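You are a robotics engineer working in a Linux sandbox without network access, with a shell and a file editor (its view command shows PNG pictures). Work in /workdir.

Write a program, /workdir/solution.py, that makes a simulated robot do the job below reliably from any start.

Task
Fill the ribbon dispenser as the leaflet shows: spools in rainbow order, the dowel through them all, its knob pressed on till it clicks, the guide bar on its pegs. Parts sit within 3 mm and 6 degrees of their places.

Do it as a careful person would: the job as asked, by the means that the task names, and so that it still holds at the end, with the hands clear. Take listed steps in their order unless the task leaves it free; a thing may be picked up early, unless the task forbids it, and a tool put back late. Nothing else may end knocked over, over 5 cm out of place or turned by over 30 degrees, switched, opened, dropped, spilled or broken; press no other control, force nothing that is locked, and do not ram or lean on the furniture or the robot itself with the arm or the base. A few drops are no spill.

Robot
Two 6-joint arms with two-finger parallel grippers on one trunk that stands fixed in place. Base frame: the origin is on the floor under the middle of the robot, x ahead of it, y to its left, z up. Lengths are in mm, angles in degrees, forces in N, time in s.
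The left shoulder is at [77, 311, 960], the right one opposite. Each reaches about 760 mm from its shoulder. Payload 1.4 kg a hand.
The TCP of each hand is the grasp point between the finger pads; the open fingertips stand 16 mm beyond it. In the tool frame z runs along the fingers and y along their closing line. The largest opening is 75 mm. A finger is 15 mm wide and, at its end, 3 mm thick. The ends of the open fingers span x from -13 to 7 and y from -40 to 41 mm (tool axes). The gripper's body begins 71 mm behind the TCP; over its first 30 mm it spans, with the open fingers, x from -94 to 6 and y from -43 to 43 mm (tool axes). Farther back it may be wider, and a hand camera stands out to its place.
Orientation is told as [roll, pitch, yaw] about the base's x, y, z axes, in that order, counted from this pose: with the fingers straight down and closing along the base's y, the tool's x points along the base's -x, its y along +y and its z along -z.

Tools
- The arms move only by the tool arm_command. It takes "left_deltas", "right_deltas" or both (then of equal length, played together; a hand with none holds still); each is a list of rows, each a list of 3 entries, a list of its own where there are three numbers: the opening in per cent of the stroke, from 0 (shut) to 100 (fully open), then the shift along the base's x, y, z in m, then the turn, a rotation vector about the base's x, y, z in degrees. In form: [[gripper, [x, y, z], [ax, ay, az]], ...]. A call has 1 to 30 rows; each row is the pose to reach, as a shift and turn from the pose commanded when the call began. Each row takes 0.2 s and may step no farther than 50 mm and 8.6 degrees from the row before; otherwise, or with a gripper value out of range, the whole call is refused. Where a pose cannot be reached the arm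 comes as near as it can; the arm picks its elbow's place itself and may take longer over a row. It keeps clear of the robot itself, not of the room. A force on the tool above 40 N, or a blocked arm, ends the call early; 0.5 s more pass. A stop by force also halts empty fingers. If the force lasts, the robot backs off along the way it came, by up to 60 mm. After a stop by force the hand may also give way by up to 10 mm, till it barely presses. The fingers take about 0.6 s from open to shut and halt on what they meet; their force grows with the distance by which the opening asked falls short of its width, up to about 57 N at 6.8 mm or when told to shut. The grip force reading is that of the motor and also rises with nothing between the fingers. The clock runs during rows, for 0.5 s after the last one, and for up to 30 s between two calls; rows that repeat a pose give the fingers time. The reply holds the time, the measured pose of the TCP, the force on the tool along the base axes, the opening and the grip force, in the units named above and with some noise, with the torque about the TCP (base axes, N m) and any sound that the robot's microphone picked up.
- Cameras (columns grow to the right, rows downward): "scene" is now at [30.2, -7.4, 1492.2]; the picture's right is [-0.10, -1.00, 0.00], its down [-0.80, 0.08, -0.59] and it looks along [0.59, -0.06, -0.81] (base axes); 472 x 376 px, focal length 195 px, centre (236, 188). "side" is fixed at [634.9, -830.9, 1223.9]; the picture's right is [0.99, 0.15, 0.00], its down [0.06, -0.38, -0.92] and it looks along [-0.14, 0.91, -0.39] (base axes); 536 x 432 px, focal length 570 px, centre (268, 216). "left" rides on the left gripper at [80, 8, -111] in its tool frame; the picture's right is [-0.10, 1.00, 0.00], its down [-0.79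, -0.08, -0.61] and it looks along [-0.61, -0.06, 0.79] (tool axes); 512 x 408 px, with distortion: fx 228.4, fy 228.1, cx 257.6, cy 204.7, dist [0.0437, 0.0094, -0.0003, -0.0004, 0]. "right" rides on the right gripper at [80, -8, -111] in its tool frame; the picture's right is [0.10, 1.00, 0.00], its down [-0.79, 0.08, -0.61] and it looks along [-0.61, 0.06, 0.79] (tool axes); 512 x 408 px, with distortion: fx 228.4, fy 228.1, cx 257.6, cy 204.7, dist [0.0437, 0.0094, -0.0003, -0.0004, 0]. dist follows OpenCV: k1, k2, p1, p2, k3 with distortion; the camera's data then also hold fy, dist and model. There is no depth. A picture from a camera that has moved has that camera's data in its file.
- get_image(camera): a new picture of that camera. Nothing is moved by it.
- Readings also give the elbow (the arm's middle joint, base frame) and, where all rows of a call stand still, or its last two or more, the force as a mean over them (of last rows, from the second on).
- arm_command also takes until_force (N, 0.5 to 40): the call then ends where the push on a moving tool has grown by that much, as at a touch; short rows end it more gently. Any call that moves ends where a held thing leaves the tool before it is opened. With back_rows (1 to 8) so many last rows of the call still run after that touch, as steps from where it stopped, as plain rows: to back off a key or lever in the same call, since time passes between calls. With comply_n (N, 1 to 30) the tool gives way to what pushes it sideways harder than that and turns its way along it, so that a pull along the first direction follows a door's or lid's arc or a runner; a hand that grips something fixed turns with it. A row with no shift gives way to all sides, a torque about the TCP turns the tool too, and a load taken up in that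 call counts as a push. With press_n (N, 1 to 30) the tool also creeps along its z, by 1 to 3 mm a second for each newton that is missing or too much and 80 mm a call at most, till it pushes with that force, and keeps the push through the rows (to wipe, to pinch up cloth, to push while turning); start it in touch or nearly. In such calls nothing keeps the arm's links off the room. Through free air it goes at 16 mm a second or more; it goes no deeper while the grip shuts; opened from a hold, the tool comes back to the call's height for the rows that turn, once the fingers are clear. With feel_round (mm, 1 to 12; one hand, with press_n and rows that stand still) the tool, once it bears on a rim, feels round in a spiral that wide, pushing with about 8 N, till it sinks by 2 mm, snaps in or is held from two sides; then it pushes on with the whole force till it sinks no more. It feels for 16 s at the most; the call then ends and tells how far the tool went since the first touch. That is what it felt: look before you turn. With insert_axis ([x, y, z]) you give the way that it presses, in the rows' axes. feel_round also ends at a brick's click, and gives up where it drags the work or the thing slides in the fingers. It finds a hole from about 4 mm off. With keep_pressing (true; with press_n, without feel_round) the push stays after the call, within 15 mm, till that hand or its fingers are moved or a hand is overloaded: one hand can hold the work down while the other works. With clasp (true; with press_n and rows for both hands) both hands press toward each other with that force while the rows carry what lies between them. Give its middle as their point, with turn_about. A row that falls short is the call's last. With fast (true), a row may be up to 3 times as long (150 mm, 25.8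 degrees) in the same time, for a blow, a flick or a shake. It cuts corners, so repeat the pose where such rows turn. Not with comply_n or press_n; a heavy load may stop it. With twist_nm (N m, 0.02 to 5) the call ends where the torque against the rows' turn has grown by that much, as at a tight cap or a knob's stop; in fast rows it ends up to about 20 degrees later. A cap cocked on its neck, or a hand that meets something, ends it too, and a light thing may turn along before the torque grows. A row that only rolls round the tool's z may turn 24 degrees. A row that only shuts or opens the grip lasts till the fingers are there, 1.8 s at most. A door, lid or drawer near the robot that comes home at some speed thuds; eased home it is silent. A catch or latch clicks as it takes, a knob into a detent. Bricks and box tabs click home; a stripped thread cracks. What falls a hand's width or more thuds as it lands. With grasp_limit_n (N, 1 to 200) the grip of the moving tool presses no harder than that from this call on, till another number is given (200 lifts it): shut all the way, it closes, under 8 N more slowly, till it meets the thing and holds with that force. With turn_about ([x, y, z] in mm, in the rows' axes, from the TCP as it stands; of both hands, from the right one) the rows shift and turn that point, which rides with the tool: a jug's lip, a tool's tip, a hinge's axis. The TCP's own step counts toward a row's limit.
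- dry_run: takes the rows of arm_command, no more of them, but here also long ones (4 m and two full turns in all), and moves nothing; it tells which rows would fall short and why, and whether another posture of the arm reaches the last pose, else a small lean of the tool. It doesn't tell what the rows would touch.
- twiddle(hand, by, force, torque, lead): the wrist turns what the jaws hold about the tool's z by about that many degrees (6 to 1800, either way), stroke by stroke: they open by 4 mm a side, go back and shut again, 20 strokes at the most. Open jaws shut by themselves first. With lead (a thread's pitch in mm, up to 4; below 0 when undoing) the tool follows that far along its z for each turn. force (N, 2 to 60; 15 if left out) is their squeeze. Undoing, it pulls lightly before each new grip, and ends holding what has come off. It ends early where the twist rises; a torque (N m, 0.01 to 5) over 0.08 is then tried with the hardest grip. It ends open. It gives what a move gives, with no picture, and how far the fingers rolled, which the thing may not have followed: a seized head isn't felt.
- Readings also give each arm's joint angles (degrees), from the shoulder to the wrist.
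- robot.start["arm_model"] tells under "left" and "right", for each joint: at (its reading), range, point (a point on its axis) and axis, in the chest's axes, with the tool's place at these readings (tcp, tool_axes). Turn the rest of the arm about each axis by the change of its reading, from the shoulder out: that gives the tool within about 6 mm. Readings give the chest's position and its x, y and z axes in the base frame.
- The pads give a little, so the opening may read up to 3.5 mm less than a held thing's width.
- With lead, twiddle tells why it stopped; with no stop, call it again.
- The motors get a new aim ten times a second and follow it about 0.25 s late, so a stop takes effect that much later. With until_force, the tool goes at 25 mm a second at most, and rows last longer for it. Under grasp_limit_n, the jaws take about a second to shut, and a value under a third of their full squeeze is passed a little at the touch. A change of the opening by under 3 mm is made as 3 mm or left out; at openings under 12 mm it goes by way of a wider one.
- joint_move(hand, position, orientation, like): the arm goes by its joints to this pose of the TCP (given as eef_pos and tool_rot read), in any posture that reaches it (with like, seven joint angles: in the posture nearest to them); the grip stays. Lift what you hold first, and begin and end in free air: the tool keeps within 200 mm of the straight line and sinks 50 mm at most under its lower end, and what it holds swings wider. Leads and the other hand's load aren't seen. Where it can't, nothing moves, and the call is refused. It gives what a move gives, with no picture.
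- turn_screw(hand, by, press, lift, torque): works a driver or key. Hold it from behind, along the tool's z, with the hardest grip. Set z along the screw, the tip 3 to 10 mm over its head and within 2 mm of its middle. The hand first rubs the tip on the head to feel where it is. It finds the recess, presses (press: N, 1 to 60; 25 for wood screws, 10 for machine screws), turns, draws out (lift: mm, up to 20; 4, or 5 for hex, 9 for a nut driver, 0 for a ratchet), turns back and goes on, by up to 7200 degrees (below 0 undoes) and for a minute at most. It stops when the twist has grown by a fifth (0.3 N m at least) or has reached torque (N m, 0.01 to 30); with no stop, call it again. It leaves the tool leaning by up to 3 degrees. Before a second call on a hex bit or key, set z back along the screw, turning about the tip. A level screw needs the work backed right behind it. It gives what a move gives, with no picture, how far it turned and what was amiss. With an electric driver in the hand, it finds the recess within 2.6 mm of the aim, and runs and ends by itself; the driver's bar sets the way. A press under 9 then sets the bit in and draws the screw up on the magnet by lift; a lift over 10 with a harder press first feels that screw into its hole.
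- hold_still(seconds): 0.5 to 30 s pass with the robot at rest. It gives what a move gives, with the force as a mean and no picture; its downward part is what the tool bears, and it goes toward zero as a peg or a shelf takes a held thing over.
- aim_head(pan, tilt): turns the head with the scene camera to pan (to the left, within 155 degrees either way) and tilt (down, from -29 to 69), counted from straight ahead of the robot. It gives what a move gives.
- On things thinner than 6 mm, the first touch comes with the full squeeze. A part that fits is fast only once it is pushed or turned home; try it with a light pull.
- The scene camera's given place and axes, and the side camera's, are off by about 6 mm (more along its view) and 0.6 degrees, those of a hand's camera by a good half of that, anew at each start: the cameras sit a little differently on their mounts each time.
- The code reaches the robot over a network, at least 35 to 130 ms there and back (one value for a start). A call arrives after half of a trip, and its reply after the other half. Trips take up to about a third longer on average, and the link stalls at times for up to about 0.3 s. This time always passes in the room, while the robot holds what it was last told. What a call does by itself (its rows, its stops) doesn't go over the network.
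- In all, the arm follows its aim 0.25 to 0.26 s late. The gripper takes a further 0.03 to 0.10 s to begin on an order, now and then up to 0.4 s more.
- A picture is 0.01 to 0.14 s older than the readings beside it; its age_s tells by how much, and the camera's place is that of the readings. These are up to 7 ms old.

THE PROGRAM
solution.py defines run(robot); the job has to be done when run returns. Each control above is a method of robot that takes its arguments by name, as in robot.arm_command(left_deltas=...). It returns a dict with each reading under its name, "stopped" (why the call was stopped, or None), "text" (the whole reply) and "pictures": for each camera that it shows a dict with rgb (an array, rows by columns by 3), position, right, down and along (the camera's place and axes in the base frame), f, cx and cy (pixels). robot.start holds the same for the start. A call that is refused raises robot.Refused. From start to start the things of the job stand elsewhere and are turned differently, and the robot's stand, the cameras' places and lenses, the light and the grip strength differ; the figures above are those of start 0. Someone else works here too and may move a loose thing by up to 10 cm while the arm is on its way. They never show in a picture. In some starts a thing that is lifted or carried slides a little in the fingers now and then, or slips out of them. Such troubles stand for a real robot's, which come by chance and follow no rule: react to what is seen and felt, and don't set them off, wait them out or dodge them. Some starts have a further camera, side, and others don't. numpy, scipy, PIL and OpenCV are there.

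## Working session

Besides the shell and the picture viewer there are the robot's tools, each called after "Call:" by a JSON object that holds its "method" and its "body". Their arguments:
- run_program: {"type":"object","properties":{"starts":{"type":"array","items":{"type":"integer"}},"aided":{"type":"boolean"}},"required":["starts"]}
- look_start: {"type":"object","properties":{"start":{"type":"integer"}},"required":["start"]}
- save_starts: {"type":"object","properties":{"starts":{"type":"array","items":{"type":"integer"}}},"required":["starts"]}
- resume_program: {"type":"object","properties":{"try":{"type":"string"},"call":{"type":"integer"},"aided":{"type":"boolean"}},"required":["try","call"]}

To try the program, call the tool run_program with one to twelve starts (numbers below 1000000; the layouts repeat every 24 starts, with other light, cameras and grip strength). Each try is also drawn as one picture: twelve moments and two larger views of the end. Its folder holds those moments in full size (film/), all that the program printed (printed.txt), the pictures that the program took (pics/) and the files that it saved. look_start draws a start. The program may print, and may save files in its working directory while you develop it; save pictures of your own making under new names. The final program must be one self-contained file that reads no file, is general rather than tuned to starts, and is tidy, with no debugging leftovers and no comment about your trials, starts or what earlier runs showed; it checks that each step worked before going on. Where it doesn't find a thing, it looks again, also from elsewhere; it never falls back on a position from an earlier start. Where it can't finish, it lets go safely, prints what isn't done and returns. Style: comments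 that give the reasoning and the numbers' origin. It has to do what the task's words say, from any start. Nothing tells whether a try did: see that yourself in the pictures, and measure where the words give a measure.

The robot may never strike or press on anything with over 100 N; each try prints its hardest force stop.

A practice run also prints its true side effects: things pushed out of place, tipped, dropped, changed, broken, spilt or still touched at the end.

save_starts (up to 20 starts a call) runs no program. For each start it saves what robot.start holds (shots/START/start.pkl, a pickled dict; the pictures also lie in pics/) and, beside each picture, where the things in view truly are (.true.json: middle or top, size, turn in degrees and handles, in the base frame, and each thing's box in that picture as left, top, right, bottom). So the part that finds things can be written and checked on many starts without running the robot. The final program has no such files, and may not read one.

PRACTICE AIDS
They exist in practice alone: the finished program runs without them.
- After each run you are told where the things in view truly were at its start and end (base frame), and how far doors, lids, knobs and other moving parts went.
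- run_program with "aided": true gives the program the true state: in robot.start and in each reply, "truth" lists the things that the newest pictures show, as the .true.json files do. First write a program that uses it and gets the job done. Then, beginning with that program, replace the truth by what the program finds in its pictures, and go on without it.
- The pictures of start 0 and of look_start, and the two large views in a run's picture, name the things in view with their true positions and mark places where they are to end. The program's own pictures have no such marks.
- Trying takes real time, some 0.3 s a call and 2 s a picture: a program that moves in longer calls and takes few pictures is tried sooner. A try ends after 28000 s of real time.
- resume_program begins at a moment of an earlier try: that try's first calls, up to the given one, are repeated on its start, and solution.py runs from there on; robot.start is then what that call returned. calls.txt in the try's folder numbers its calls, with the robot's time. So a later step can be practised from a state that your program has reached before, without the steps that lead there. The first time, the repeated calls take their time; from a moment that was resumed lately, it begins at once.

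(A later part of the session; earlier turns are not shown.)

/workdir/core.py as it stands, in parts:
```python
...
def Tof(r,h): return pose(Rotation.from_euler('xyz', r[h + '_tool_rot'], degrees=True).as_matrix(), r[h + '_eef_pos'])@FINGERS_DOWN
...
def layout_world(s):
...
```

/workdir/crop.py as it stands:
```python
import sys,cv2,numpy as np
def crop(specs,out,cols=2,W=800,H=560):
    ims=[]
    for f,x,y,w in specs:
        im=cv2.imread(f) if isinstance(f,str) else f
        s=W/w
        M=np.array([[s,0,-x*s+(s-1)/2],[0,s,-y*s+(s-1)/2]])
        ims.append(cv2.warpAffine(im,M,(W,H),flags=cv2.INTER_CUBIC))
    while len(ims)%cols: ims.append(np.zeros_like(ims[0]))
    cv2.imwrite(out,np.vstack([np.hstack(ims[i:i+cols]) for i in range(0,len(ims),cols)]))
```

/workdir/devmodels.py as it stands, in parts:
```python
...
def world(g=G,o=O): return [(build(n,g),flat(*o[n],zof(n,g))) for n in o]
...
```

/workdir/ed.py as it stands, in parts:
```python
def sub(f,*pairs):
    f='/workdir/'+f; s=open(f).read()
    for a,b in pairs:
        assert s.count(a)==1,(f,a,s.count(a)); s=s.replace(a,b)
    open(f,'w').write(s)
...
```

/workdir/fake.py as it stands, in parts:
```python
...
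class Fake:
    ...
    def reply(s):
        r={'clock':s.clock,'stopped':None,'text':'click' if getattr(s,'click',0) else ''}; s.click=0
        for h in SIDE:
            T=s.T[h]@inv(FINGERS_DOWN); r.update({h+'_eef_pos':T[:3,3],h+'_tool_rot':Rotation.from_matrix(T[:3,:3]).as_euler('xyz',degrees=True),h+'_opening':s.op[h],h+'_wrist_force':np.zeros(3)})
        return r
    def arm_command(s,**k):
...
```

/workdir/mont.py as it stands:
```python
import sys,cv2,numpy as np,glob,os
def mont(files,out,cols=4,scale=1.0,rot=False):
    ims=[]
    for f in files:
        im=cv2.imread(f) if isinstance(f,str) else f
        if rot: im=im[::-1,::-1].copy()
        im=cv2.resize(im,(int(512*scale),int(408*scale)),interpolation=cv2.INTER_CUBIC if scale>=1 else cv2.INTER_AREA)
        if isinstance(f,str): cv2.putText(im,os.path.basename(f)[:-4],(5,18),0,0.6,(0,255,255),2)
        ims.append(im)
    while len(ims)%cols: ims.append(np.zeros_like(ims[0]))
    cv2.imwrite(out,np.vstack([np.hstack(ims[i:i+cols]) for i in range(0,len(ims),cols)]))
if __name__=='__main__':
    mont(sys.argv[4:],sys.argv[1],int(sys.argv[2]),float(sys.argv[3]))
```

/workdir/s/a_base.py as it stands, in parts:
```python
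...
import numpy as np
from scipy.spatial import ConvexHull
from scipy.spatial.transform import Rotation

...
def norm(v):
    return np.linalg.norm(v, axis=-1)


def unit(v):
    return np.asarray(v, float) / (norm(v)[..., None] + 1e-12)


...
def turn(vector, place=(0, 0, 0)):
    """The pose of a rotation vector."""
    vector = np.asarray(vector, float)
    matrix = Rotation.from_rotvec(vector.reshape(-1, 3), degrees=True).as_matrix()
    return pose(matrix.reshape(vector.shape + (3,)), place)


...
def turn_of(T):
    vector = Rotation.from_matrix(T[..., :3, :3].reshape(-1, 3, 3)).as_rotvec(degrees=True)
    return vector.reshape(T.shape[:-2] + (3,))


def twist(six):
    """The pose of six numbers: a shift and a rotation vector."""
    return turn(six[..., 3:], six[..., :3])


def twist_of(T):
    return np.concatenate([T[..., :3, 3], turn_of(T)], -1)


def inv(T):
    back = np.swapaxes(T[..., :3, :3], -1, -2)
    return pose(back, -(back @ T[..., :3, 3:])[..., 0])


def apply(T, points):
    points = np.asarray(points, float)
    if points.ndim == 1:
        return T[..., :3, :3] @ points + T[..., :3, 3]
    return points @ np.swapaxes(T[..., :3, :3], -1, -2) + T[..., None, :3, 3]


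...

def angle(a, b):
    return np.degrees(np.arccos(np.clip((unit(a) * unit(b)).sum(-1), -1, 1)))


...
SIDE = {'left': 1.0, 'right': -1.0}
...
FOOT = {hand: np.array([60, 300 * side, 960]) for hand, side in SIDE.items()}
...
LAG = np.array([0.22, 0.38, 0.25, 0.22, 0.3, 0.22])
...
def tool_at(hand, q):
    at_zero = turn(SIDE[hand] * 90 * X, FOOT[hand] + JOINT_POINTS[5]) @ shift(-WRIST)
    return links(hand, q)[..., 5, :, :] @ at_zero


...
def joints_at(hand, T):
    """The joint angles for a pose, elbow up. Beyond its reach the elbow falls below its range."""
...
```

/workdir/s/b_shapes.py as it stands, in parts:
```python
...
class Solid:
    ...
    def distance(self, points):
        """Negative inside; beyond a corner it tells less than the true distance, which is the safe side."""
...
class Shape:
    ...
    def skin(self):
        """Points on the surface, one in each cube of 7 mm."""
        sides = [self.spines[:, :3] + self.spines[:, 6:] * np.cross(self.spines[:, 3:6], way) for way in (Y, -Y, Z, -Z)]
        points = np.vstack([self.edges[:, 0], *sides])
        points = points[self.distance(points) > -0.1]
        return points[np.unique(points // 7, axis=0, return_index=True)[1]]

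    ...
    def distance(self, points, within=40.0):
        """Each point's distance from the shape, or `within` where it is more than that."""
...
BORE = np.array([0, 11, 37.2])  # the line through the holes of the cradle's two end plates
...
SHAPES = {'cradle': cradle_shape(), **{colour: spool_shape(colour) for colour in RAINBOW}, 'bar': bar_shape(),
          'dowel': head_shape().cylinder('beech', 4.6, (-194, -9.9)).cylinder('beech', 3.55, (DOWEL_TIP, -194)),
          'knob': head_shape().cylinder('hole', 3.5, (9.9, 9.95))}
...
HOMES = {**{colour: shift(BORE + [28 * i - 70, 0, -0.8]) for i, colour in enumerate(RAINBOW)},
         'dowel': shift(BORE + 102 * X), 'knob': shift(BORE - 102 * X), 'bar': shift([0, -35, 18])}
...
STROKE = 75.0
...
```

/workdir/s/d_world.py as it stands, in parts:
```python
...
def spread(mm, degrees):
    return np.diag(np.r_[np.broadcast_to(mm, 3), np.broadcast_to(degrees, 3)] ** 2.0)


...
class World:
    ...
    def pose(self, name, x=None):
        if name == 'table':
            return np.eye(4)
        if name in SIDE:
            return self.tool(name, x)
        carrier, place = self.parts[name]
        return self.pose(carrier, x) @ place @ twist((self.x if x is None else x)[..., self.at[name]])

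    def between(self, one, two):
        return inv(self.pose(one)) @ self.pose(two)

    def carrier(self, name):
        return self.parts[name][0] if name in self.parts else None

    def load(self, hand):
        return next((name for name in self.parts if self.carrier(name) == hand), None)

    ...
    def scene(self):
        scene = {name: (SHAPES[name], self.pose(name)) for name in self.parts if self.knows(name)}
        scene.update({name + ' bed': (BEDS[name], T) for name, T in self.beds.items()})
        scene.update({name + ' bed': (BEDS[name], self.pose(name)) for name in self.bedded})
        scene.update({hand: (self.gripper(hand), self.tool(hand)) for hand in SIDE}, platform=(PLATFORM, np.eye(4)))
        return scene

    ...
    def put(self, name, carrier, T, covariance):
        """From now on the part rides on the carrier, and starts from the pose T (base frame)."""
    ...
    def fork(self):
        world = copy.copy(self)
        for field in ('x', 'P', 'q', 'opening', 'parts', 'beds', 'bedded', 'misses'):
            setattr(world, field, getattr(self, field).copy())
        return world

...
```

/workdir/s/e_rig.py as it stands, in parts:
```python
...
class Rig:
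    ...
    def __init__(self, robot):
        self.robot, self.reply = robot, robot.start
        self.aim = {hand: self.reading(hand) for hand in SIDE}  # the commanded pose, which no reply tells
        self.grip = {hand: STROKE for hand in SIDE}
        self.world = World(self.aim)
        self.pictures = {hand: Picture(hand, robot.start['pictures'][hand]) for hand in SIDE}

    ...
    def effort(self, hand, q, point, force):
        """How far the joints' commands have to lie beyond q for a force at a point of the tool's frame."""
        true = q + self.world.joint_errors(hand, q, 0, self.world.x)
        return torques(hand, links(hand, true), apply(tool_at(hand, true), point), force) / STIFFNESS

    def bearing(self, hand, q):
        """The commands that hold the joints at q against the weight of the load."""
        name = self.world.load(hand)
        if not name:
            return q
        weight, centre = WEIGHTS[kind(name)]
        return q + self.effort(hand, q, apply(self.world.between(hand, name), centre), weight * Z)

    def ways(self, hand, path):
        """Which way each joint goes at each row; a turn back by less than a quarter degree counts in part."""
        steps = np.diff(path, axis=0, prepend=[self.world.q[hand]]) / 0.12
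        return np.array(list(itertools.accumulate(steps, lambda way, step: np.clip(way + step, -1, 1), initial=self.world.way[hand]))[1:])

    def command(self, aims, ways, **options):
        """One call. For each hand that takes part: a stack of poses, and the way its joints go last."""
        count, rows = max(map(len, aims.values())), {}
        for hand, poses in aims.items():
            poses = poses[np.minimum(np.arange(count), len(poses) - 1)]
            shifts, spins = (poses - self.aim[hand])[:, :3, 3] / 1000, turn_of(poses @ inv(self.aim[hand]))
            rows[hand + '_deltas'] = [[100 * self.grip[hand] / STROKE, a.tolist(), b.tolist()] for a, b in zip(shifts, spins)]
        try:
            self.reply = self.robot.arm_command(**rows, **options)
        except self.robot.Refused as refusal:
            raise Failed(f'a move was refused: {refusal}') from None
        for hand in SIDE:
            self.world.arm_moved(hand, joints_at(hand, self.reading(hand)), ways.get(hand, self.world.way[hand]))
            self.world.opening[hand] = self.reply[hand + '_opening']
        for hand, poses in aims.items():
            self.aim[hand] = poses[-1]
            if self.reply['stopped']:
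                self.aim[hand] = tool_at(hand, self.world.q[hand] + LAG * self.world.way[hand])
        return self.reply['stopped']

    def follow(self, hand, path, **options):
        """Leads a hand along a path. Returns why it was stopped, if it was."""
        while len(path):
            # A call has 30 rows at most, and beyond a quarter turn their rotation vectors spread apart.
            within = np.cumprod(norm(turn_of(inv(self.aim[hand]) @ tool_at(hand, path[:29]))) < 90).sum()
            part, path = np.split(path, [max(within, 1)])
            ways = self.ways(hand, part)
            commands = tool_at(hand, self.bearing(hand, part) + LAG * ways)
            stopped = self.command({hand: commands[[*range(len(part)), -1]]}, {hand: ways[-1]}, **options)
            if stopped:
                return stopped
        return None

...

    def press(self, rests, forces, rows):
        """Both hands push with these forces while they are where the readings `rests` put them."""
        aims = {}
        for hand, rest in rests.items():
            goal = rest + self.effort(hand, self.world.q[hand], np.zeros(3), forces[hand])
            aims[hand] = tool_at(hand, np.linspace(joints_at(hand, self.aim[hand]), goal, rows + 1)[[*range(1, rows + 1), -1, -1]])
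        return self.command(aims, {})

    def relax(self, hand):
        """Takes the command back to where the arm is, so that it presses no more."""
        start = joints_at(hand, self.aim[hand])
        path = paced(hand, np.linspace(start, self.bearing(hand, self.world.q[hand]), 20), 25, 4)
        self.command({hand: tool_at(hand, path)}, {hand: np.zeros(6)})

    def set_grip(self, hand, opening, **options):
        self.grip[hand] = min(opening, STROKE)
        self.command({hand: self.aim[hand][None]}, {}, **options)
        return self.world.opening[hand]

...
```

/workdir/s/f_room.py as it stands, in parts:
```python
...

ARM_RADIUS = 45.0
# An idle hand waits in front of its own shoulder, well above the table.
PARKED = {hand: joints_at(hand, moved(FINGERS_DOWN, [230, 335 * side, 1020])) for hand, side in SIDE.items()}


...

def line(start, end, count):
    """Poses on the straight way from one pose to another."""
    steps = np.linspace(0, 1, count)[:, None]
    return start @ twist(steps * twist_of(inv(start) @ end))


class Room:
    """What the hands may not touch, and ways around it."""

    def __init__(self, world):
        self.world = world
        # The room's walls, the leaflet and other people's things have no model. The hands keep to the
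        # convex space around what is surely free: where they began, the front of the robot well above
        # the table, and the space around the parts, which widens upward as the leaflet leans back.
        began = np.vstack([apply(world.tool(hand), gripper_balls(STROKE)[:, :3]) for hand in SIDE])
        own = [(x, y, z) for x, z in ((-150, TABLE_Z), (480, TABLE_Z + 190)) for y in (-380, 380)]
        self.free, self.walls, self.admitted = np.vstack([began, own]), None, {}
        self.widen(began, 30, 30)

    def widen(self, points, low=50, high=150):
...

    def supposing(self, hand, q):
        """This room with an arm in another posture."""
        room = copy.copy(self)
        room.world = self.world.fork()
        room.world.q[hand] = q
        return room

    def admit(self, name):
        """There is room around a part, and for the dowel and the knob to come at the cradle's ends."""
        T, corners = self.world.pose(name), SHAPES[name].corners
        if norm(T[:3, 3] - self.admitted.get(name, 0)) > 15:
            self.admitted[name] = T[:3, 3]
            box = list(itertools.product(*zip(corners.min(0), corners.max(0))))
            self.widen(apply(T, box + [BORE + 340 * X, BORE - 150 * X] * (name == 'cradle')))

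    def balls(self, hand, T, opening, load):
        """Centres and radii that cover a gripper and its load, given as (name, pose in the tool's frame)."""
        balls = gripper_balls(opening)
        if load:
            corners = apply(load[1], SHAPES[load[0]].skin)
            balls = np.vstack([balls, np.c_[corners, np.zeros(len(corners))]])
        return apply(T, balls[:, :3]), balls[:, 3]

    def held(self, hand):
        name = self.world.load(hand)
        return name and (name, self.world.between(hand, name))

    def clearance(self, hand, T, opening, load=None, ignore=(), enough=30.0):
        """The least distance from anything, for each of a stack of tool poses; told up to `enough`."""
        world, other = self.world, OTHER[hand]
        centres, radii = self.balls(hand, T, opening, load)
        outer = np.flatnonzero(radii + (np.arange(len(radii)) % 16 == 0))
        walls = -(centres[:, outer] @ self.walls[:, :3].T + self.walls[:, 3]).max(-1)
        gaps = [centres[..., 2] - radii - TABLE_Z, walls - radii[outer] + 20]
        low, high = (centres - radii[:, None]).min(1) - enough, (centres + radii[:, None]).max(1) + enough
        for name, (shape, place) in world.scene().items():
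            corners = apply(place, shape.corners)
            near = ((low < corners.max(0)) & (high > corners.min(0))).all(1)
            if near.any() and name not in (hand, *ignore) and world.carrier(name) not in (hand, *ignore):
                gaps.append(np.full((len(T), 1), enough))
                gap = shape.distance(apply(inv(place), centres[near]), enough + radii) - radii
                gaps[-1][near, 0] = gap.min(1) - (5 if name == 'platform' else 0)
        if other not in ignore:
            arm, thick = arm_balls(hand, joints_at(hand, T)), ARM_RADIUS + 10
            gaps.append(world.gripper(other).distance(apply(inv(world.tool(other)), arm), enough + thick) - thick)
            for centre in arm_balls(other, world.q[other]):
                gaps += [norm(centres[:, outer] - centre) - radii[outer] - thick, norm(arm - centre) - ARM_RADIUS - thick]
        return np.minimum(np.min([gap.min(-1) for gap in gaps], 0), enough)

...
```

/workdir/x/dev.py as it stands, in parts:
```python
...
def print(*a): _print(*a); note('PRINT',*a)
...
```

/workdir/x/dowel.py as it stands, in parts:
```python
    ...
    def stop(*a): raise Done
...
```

```bash
cd /workdir && export OMP_NUM_THREADS=1 && cat plan.py | head -40; cat > /tmp/q.py <<'E'
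from core import *
S=0.55; ims=[]
for s in (2,4,6,7,16,17,18,23):
    w,room=layout_world(s); im=np.full((480,420,3),255,np.uint8)
    def uv(p): return np.round(np.c_[(760-p[:,1])*S,(860-p[:,0])*S]).astype(np.int32)
    for n,(sh,T) in w.scene().items():
        if n in SIDE: continue
        c=uv(apply(T,sh.corners)); col={'cradle':(0,0,0),'bar':(255,0,255),'knob':(160,160,0),'dowel':(0,100,160)}.get(n,(150,150,150))
        cv2.polylines(im,[cv2.convexHull(c)],True,col,1)
    H=apply(w.pose('cradle')@HOMES['dowel'],[0,0,0]); cv2.circle(im,tuple(uv(H[None])[0]),5,(0,0,255),-1)
    for r in (740,777): cv2.circle(im,tuple(uv(FOOT['right'][None])[0]),int(r*S),(0,180,0),1)
    cv2.circle(im,tuple(uv(FOOT['left'][None])[0]),4,(255,0,0),-1)
    C=w.pose('cradle'); cv2.putText(im,'%d d=%.0f yaw %.0f'%(s,norm((H-FOOT['right'])[:2]),turn_of(C)[2]),(5,20),0,0.6,(0,0,0),1); ims.append(im)
    print(s,'cradle',C[:2,3],'bar',w.between('cradle','bar')[:2,3],'%.0f'%turn_of(w.between('cradle','bar'))[2],'knob',w.between('cradle','knob')[:2,3],'to right shoulder',unit((inv(C)[:3,:3]@(FOOT['right']-H))[:2]))
cv2.imwrite('/tmp/a.png',np.vstack([np.hstack(ims[:4]),np.hstack(ims[4:])]))
E
python3 - < /tmp/q.py
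```

```text
from core import *
L=pickle.load(open('layouts.pkl','rb')); ims=[]
COL={'red':(0,0,255),'orange':(0,140,255),'yellow':(0,220,220),'green':(0,180,0),'blue':(255,80,0),'purple':(200,0,160),'cradle':(0,0,0),'bar':(200,120,255),'knob':(160,160,0),'dowel':(120,120,0)}
def px(p): return np.c_[(900-p[...,1])*0.3,(850-p[...,0])*0.3].astype(np.int32)
for s in range(24):
    w,room=layout_world(s); im=np.full((270,465,3),255,np.uint8)
    for h in SIDE:
        c=px(FOOT[h][None])[0]; cv2.circle(im,tuple(c),int(740*.3),(200,200,200),1); cv2.circle(im,tuple(c),3,(0,0,0),-1)
    for n,(sh,T) in w.scene().items():
        if n in SIDE: continue
        cv2.polylines(im,[cv2.convexHull(px(apply(T,sh.corners)))],True,COL.get(n,(150,150,150)),1)
    for n,t in L[s].items():
        if n not in SHAPES:
            b=np.array([[-1,-1,0],[1,-1,0],[1,1,0],[-1,1,0]])*t['size']/2; cv2.polylines(im,[px(apply(turn(t['yaw']*Z,t['centre']),b))],True,(80,80,200),1)
    C=w.pose('cradle'); cv2.line(im,*map(tuple,px(apply(C,[[92,11,0],[310,11,0]]))),(0,200,0),1)
    hd=apply(C,HOMES['dowel'][:3,3])
    cv2.putText(im,'%d c(%d,%d) yaw%d head R%d L%d'%(s,*C[:2,3],np.degrees(np.arctan2(C[1,0],C[0,0])),norm(hd-FOOT['right']),norm(hd-FOOT['left'])),(3,12),0,0.45,(0,0,0),1); im[-1]=0; im[:,-1]=0; ims.append(im)
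cv2.imwrite('pics/g.png',np.vstack([np.hstack(ims[i:i+4]) for i in range(0,24,4)]))
2 cradle [368. 359.] bar [ 83.98 -85.46] -13 knob [-371.44  157.36] to right shoulder [-0.05 -1.  ]
4 cradle [431. 370.] bar [ 15.64 -76.65] 8 knob [-234.56   94.62] to right shoulder [ 0.13 -0.99]
6 cradle [425. 357.] bar [   0.5 -138.8] 9 knob [-213.62  147.9 ] to right shoulder [-0.22 -0.98]
7 cradle [438. 340.] bar [  30.22 -121.47] 22 knob [-278.25  -11.26] to right shoulder [ 0.34 -0.94]
16 cradle [376. 406.] bar [-59.62 -64.27] -8 knob [-204.3    78.88] to right shoulder [-0.2  -0.98]
17 cradle [398. 398.] bar [   8.15 -100.25] 2 knob [-248.75  137.85] to right shoulder [-0.19 -0.98]
18 cradle [427. 458.] bar [-140.43  -90.75] 19 knob [-141.61   62.22] to right shoulder [-0.12 -0.99]
23 cradle [389. 375.] bar [ 44.17 -72.3 ] -6 knob [-206.84  114.77] to right shoulder [ 0.16 -0.99]
```

View /tmp/a.png

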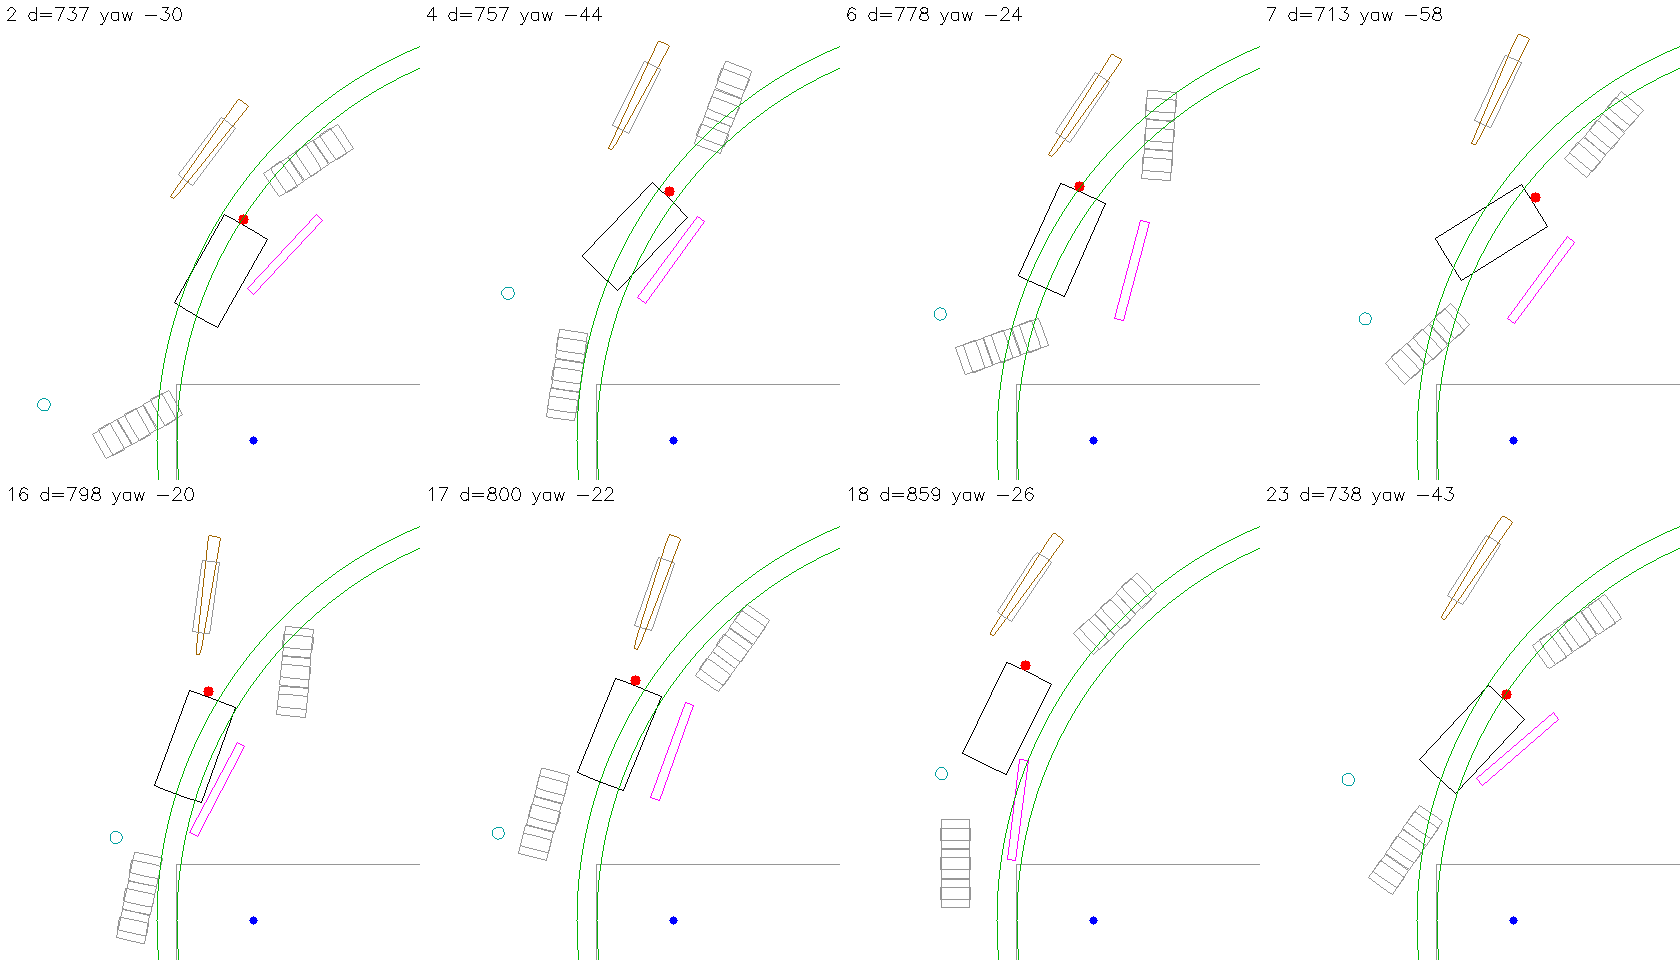

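```bash
cd /workdir && export OMP_NUM_THREADS=1 && cat > /tmp/q.py <<'E'
from core import *
for run in ('013_start0','013_start3'):
    L=pickle.load(open(f'runs/{run}/log.pkl','rb')); M=pickle.load(open(f'runs/{run}/moves.pkl','rb'))
    aim={}
    last={h:[m for m in M if m['hand']==h and m['n']<=241][-1] for h in SIDE}
    aim={h:tool_at(h,last[h]['cmd']) for h in SIDE}
    for n,f,kw,r in L:
        if 241<n<=266 and f=='arm_command':
            for h in SIDE:
                row=kw[h+'_deltas'][-1]; aim[h]=pose(turn(row[2])[:3,:3]@aim[h][:3,:3],aim[h][:3,3]+1000*np.array(row[1]))
                T=Tof(r,h); dq=joints_at(h,aim[h])-joints_at(h,T)
                if n>=254: print(run,n,h[0],'off %.0f mm %.1f deg'%(norm((aim[h]-T)[:3,3]),norm(turn_of(inv(T)@aim[h]))),dq.round(1),'F %.1f'%norm(r[h+'_mean force']),r['stopped'] or '',r.get('heard',''))
E
python3 - < /tmp/q.py; sed -n 330,366p runs/013_start0/log.txt | cut -c1-230
```

```text
013_start0 254 l off 48 mm 8.2 deg [ 3.9  0.5  0.7  2.9 -4.6 -0. ] F 9.6  
013_start0 254 r off 64 mm 13.5 deg [ 3.  -0.9 -1.4 -8.3 -6.5 -0.1] F 11.1  
013_start0 257 l off 61 mm 10.5 deg [ 4.9  0.8  0.4  4.2 -5.8  0. ] F 11.5  
013_start0 257 r off 80 mm 17.0 deg [  3.7  -1.1  -2.  -10.2  -8.3  -0.2] F 14.6  
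013_start0 260 l off 77 mm 13.1 deg [ 6.3  1.   0.6  4.8 -7.5 -0.4] F 15.3  snap
013_start0 260 r off 101 mm 21.5 deg [  4.6  -1.4  -2.2 -13.3 -10.5  -0. ] F 16.9  snap
013_start0 263 l off 97 mm 16.6 deg [ 8.1  1.2  0.9  5.9 -9.5 -0.5] F 19.7  
013_start0 263 r off 127 mm 27.2 deg [  5.9  -1.7  -3.2 -16.4 -13.3  -0.1] F 21.4  
013_start0 266 l off 132 mm 22.6 deg [ 10.9   1.2   2.2   6.9 -13.4  -0.2] F 25.2 stopped in row 8 (left hand): the arm was blocked; the commanded pose is now the measured one 
013_start0 266 r off 168 mm 37.1 deg [  7.7  -1.9  -4.  -22.1 -18.9  -0.6] F 25.6 stopped in row 8 (left hand): the arm was blocked; the commanded pose is now the measured one 
013_start3 254 l off 34 mm 5.5 deg [ 2.9 -0.5 -0.2 -1.8 -5.1  0.1] F 9.9  
013_start3 254 r off 63 mm 11.7 deg [ 4.2  0.  -0.3  0.3 -8.  -0.3] F 10.0  
013_start3 257 l off 43 mm 6.9 deg [ 3.7 -0.5 -0.5 -2.1 -6.6  0.3] F 12.2  
013_start3 257 r off 79 mm 14.6 deg [ 5.3  0.1 -0.3  0.1 -9.9 -0.4] F 12.9  
013_start3 260 l off 55 mm 9.0 deg [ 4.7 -0.6 -0.5 -2.7 -8.4 -0. ] F 16.0  snap
013_start3 260 r off 99 mm 18.5 deg [  6.8  -0.   -0.2  -0.  -12.4  -0.6] F 16.1  snap
013_start3 263 l off 70 mm 11.6 deg [  6.   -0.9  -0.5  -3.6 -10.9   0.1] F 20.2  
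013_start3 263 r off 125 mm 23.3 deg [  8.7   0.   -0.2  -0.1 -15.6  -0.6] F 20.8  
013_start3 266 l off 96 mm 16.3 deg [  8.2  -0.9  -0.7  -5.1 -15.2   0. ] F 26.7 stopped in row 8 (right hand): the arm was blocked; the commanded pose is now the measured one 
013_start3 266 r off 165 mm 31.4 deg [ 11.3   0.   -0.5  -0.2 -21.4  -0.4] F 26.7 stopped in row 8 (right hand): the arm was blocked; the commanded pose is now the measured one 
242   552s press 2 l moved [ 5.3 -0.6  0.3] [-0.1 -0.3 -0.4] F [-1.9  1.5  0.1] cmd off 5 knob_out 2.1
242   552s press 2 r moved [-1.2 -0.1  0.6] [0.  0.1 0.2] F [ 2.9 -2.1 -0.2] cmd off 10 knob_out 2.1
243   552s look#85 l ('cradle',) cra 0.88/73, red 0.68/50, ora 0.82/55, yel 0.69/45 (1.2s)
244   552s look#86 r ('cradle',) cra 0.94/62, bar 0.75/107 (0.9s)
244   552s knob_out 2.4 knob out -1.7 org [-1.1 -0.4] tip [-1.1 -0.4] sd [0.27 0.37 0.34] cradle [561.   64.8] TRUE [-2.2 -2.1 -1.2] | dowel out 0.6 org [0.2 0.2] tip [-0.7  0.3] sd [0.58 0.34 0.33] cradle [561.   64.8] TRUE [ 0.1
245   556s press 4 l moved [ 5.8 -0.4  0.5] [ 0.1 -0.3 -0.5] F [-2.9  1.5  0.2] cmd off 14 knob_out 0.7
245   556s press 4 r moved [-2.1 -0.   0.1] [0.  0.4 0.1] F [2.6 1.2 1.3] cmd off 21 knob_out 0.7
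246   556s look#87 l ('cradle',) cra 0.88/72, red 0.65/54, ora 0.79/53, yel 0.68/44, kno 0.79/14 (0.9s)
247   556s look#88 r ('cradle',) cra 0.93/61, bar 0.75/106 (0.8s)
247   556s knob_out 1.1 knob out -1.3 org [-0.8 -0.1] tip [-0.8 -0.1] sd [0.25 0.37 0.34] cradle [561.1  64.5] TRUE [-1.   0.  -0.2] | dowel out -0.3 org [ 0.1 -0.4] tip [-0.4  0.5] sd [0.57 0.33 0.33] cradle [561.1  64.5] TRUE [ 
248   561s press 6 l moved [ 6.6 -0.2  0.2] [-0.2 -0.4 -0.8] F [-4.1 -0.4  0.2] cmd off 23 knob_out -0.4
248   561s press 6 r moved [-2.1 -0.6  0.1] [-0.1  0.4  0.2] F [ 4.9  0.1 -0.3] cmd off 32 knob_out -0.4
249   561s look#89 l ('cradle',) cra 0.90/71, red 0.65/54 !16, ora 0.83/58, yel 0.73/48 (1.0s)
250   561s look#90 r ('cradle',) cra 0.88/60, bar 0.71/112 (0.8s)
250   561s knob_out 0.5 knob out -1.0 org [-0.6 -0.4] tip [-0.7 -0.3] sd [0.26 0.37 0.35] cradle [560.8  64.3] TRUE [-2.  -0.2 -0.2] | dowel out -0.5 org [ 0.1 -0.2] tip [-0.7  0.6] sd [0.58 0.33 0.32] cradle [560.8  64.3] TRUE [ 
251   565s press 9 l moved [ 7.9 -0.2  0.8] [ 0.3 -0.6 -0.8] F [-7.8  1.7  0.7] cmd off 35 knob_out -1.9
251   565s press 9 r moved [-2.4 -0.8  0.7] [-0.1  0.4  0.2] F [ 8.2 -1.1 -0.1] cmd off 48 knob_out -1.9
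252   565s look#91 l ('cradle',) cra 0.88/73, red 0.65/55, ora 0.74/58, yel 0.73/48 (1.2s)
253   565s look#92 r ('cradle',) cra 0.86/64 !30, bar 0.74/112 !17 (0.7s)
253   565s knob_out -1.6 knob out 2.5 org [ 0.6 -0.2] tip [ 0.4 -0.1] sd [0.71 0.81 0.35] cradle [560.5  66.2] TRUE [-2.  -0.2 -0.2] | dowel out 0.9 org [-0.2  0.3] tip [0.5 1. ] sd [0.74 0.81 0.32] cradle [560.5  66.2] TRUE [ 0.2
254   569s press 12 l moved [ 9.1 -0.5  0.8] [-0.1 -0.6 -1.1] F [-9.6 -0.2  0.1] cmd off 48 knob_out -4.2
254   569s press 12 r moved [-3.4 -1.1  0.5] [0.1 0.8 0.3] F [11.  -0.5  0.9] cmd off 64 knob_out -4.2
255   569s look#93 l ('cradle',) cra 0.90/72, red 0.62/52, ora 0.76/55, yel 0.70/47, kno 0.79/14 (0.8s)
256   569s look#94 r ('cradle',) cra 0.83/59 !55, bar 0.75/108 !15 (0.9s)
256   569s knob_out -3.3 knob out 3.9 org [0.3 0.1] tip [0.2 0.2] sd [0.76 0.88 0.35] cradle [560.7  66.3] TRUE [-2.  -0.2 -0.2] | dowel out 0.6 org [-0.3 -0.2] tip [-0.   1.2] sd [0.77 0.89 0.33] cradle [560.7  66.3] TRUE [ 0.2 -
257   573s press 15 l moved [10.3 -0.7  0.9] [ 0.2 -0.5 -1.2] F [-11.5  -0.6   0.1] cmd off 61 knob_out -5.6
257   573s press 15 r moved [-3.7 -1.2 -0. ] [0.2 0.7 0.3] F [14.5 -1.6  0.2] cmd off 80 knob_out -5.6
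258   573s look#95 l ('cradle',) cra 0.86/73, red 0.68/56, ora 0.77/57, yel 0.67/49 (1.2s)
259   573s look#96 r ('cradle',) cra 0.98/59, bar 0.75/110 (0.9s)
259   573s knob_out -5.0 knob out 6.2 org [0.4 0.1] tip [0.2 0.2] sd [0.76 0.76 0.35] cradle [560.7  67.3] TRUE [-2.  -0.2 -0.2] | dowel out 1.2 org [-0.3 -0.4] tip [0.2 1. ] sd [0.75 0.75 0.32] cradle [560.7  67.3] TRUE [ 0.2 -0.
260   577s   REPLY None ['heard: snap'] ['stopped', 'text', 'heard', 'truth', 'pictures']
260   577s press 19 l moved [12.4 -0.9  1.2] [-0.3 -0.9 -1.2] F [-15.2  -0.8   0.5] cmd off 77 knob_out -8.9
260   577s press 19 r moved [-4.9 -1.5  0.8] [0.3 1.  0.5] F [16.9 -0.  -0.3] cmd off 101 knob_out -8.9
261   577s look#97 l ('cradle',) cra 0.89/72, red 0.69/55 !15, ora 0.76/59, yel 0.76/51 (1.1s)
262   577s look#98 r ('cradle',) cra 0.93/58, bar 0.72/109 !26 (0.8s)
262   577s knob_out -8.2 knob out 9.7 org [1.8 0.4] tip [1.5 0.5] sd [0.78 0.8  0.36] cradle [560.1  69. ] TRUE [-0.8 -0.9  0.8] | dowel out 1.5 org [-0.6  0.3] tip [0.8 2. ] sd [0.75 0.8  0.33] cradle [560.1  69. ] TRUE [ 0.2 -0.
263   582s press 24 l moved [14.7 -1.   1.5] [-0.3 -1.  -1.5] F [-19.6  -0.7   0.4] cmd off 97 knob_out -12.3
```

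```bash
cd /workdir && export OMP_NUM_THREADS=1 && cat ed.py && cp -r s old/s_013 && cat > /tmp/q.py <<'E'
from core import *
L=pickle.load(open('layouts.pkl','rb'))
for s in range(24):
    w,room=layout_world(s)
    pts=np.vstack([apply(T,sh.corners)[:,:2] for n,(sh,T) in w.scene().items() if n not in ('left','right','platform')]); eq=ConvexHull(pts).equations
    out=[]
    for n,t in L[s].items():
        if n not in SHAPES:
            b=np.array([[x,y,0] for x in np.linspace(-1,1,5) for y in np.linspace(-1,1,5)])*t['size']/2; p=apply(turn(t['yaw']*Z,t['centre']),b)
            out.append('%s %.0f (c %s)'%(n[:14],(p[:,:2]@eq[:,:2].T+eq[:,2]).max(1).min(),apply(inv(w.pose('cradle')),t['centre'])[:2].round()))
    print(s,out)
E
python3 - < /tmp/q.py | cut -c1-260
```

```text
def sub(f,*pairs):
    f='/workdir/'+f; s=open(f).read()
    for a,b in pairs:
        assert s.count(a)==1,(f,a,s.count(a)); s=s.replace(a,b)
    open(f,'w').write(s)
def between(f,a,b,new):
    f='/workdir/'+f; s=open(f).read(); assert s.count(a)==1,(a,s.count(a)); i=s.index(a); j=s.index(b,i+1) if b else len(s)
    open(f,'w').write(s[:i]+new+s[j:])
0 ['grooved post 263 (c [514. 289.])', 'spool holder -54 (c [246.  49.])', 'post stand 240 (c [526. 265.])']
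1 ['grooved post 283 (c [618. 103.])', 'spool holder -54 (c [-208.  -44.])', 'post stand 255 (c [621.  78.])', 'crown frame 363 (c [759.  52.])']
2 ['spool holder -119 (c [254. -37.])', 'ribbon dispens 61 (c [-61. 324.])']
3 ['spool holder -53 (c [-216.  -21.])']
4 ['spool holder -61 (c [279.  47.])', 'ribbon dispens 20 (c [-70. 302.])', 'dowel rest -43 (c [188. 175.])']
5 ['spool holder -53 (c [ 272. -144.])', 'grooved post 258 (c [ 624. -179.])', 'post stand 212 (c [ 617. -203.])']
6 ['spool holder -53 (c [246. -84.])']
7 ['spool holder -83 (c [268.  42.])']
8 ['spool holder -112 (c [224. -56.])', 'grooved post 271 (c [582.  71.])', 'post stand 249 (c [586.  44.])']
9 ['spool holder -53 (c [ 253. -154.])', 'grooved post 264 (c [ 604. -201.])', 'post stand 235 (c [ 596. -226.])']
10 ['spool holder -109 (c [-238.   24.])', 'grooved post 276 (c [ 533. -187.])']
11 ['spool holder -86 (c [-202.  -97.])', 'grooved post 239 (c [582. 108.])', 'post stand 213 (c [586.  83.])', 'crown frame 320 (c [726.  62.])']
12 ['spool holder -55 (c [326. -54.])', 'grooved post 211 (c [640. -60.])', 'post stand 171 (c [637. -86.])']
13 ['spool holder -54 (c [250. -38.])', 'grooved post 260 (c [594.  58.])']
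14 ['spool holder -54 (c [ 198. -178.])', 'grooved post 245 (c [ 553. -242.])', 'post stand 219 (c [ 543. -267.])']
15 ['grooved post 251 (c [ 574. -286.])', 'spool holder -86 (c [-215.   43.])', 'post stand 230 (c [ 563. -309.])', 'crown frame 334 (c [ 665. -406.])']
16 ['spool holder -53 (c [ 190. -125.])']
17 ['spool holder -64 (c [ 222. -131.])']
18 ['spool holder -98 (c [258. -95.])']
19 ['grooved post 241 (c [567. 104.])', 'spool holder -68 (c [-247. -125.])', 'post stand 199 (c [571.  79.])', 'crown frame 304 (c [711.  61.])']
20 ['grooved post 261 (c [609. -84.])', 'spool holder -53 (c [207. -75.])', 'post stand 224 (c [ 605. -110.])']
21 ['spool holder -53 (c [-259.  -55.])', 'grooved post 288 (c [619.  81.])']
22 ['spool holder -53 (c [-252. -128.])', 'grooved post 211 (c [571. 163.])', 'post stand 193 (c [578. 138.])', 'crown frame 296 (c [720. 133.])']
23 ['spool holder -111 (c [273.  -5.])', 'ribbon dispens 76 (c [-45. 348.])']
```

```bash
cd /workdir && export OMP_NUM_THREADS=1 && cat > /tmp/e.py <<'E'
from ed import *
sub('s/a_base.py',("from scipy.spatial import ConvexHull\n","from scipy.linalg import expm, logm\nfrom scipy.spatial import ConvexHull\n"),
("def angle(a, b):","""def line(start, end, count):
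    \"\"\"Poses on the straight way from one pose to another.\"\"\"
    return start @ twist(np.linspace(0, 1, count)[:, None] * twist_of(inv(start) @ end))


def arc(start, end, count):
    \"\"\"Poses on the way from one pose to another about a fixed pivot.\"\"\"
    motion = logm(inv(start) @ end).real
    return start @ np.array([expm(share * motion) for share in np.linspace(0, 1, count)])


def angle(a, b):"""))
sub('s/e_rig.py',
("        self.grip = {hand: STROKE for hand in SIDE}\n","""        self.adrift = dict.fromkeys(SIDE, 0)  # after a stop the aim is a guess, till so many free moves have told it
        self.grip = {hand: STROKE for hand in SIDE}
        self.heard = ''
"""),
("""        for hand, poses in aims.items():
            self.aim[hand] = poses[-1]
            if self.reply['stopped']:
                self.aim[hand] = tool_at(hand, self.world.q[hand] + LAG * self.world.way[hand])
        return self.reply['stopped']
""","""        self.heard += self.reply.get('heard', '')
        # A row that falls short ends the call like a stop, but is told under a key of its own.
        stopped = self.reply['stopped'] or next((why for key, why in self.reply.items() if 'out of reach' in key), None)
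        for hand, poses in aims.items():
            self.aim[hand] = poses[-1]
            if stopped:
                self.guess_aim(hand)
                self.adrift[hand] = 3
        return stopped

    def guess_aim(self, hand):
        \"\"\"Right to a millimetre after a move through free air, and to some ten after a stop.\"\"\"
        self.aim[hand] = tool_at(hand, self.bearing(hand, self.world.q[hand]) + LAG * self.world.way[hand])
"""),
("""            stopped = self.command({hand: commands[[*range(len(part)), -1]]}, {hand: ways[-1]}, **options)
            if stopped:
                return stopped
""","""            before = self.world.q[hand]
            stopped = self.command({hand: commands[[*range(len(part)), -1]]}, {hand: ways[-1]})
            if stopped:
                return stopped
            if self.adrift[hand] and norm(self.world.q[hand] - before) > 5:
                self.guess_aim(hand)
                self.adrift[hand] -= 1
"""),
("def follow(self, hand, path, **options):","def follow(self, hand, path):"),
("def command(self, aims, ways, **options):","def command(self, aims, ways):"),
("arm_command(**rows, **options)","arm_command(**rows)"),
("def set_grip(self, hand, opening, **options):","def set_grip(self, hand, opening):"),
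("[None]}, {}, **options)","[None]}, {})"),
("""        self.command({hand: tool_at(hand, path)}, {hand: np.zeros(6)})
""","""        self.command({hand: tool_at(hand, path)}, {hand: np.zeros(6)})
        self.adrift[hand] = 3
"""),
)
between('s/e_rig.py',"    def press(","    def relax(",'''    def press(self, rests, forces):
        """The hands push with these forces while they are where the readings `rests` put them. The soft joints
        need the command some 5 mm further on for each newton, and turned by a degree."""
        aims = {}
        for hand, rest in rests.items():
            goal = rest + self.effort(hand, self.world.q[hand], np.zeros(3), forces[hand])
            aims[hand] = tool_at(hand, np.linspace(joints_at(hand, self.aim[hand]), goal, 5)[[1, 2, 3, 4, 4]])
        return self.command(aims, {})

''')
between('s/f_room.py',"def line(","class Room:","")
sub('s/f_room.py',
("ARM_RADIUS = 45.0\n","""ARM_RADIUS = 45.0
# The robot keeps clear of itself by a coarser model: it refuses rows that bring the grippers within 20 mm.
MARGINS = {'platform': 5, 'left': 22, 'right': 22}
"""),
("gap.min(1) - (5 if name == 'platform' else 0)","gap.min(1) - MARGINS.get(name, 0)"),
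("            near = ((low < corners.max(0)) & (high > corners.min(0))).all(1)\n","            margin = MARGINS.get(name, 0)\n            near = ((low < corners.max(0) + margin) & (high > corners.min(0) - margin)).all(1)\n"),
("shape.distance(apply(inv(place), centres[near]), enough + radii) - radii","shape.distance(apply(inv(place), centres[near]), enough + radii + margin) - radii"),
("gap.min(1) - MARGINS.get(name, 0)","gap.min(1) - margin"),
("        self.free, self.walls, self.admitted = np.vstack([began, own]), None, {}\n","        self.free, self.walls, self.admitted = np.vstack([began, own]), None, {}\n        self.ground = np.zeros((0, 2))  # where parts have stood; the table between them is known to be there\n"),
("""            self.widen(apply(T, box + [BORE + 340 * X, BORE - 150 * X] * (name == 'cradle')))
""","""            self.widen(apply(T, box + [BORE + 340 * X, BORE - 150 * X] * (name == 'cradle')))
            self.ground = np.vstack([self.ground, apply(T, box)[:, :2]])

    def inland(self, points):
        \"\"\"How far points lie within the known part of the table.\"\"\"
        borders = ConvexHull(self.ground).equations
        return -(points[..., :2] @ borders[:, :2].T + borders[:, 2]).max(-1)

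    def spacing(self, name, T, ignore=()):
        \"\"\"How far a part would be from the other things on the table, at each of a stack of poses.\"\"\"
        points, own = apply(T, SHAPES[name].skin[::2]), (name, *SIDE, *ignore)
        return np.min([shape.distance(apply(inv(place), points), 80).min(-1) for key, (shape, place) in self.world.scene().items()
                       if key not in own and self.world.carrier(key) not in own], 0)
"""),
("""    def supposing(self, hand, q):
        \"\"\"This room with an arm in another posture.\"\"\"
        room = copy.copy(self)
        room.world = self.world.fork()
        room.world.q[hand] = q
        return room
""","""    def supposing(self, name, state):
        \"\"\"This room with an arm at other readings, or with a part at another pose on the table.\"\"\"
        room = copy.copy(self)
        room.world, room.admitted = self.world.fork(), dict(self.admitted)
        if name in SIDE:
            room.world.q[name] = state
        else:
            room.world.put(name, 'table', state, spread(1, 1))
            room.admit(name)
        return room
"""),
)
E
python3 - < /tmp/e.py
```

```text
(no output)
```

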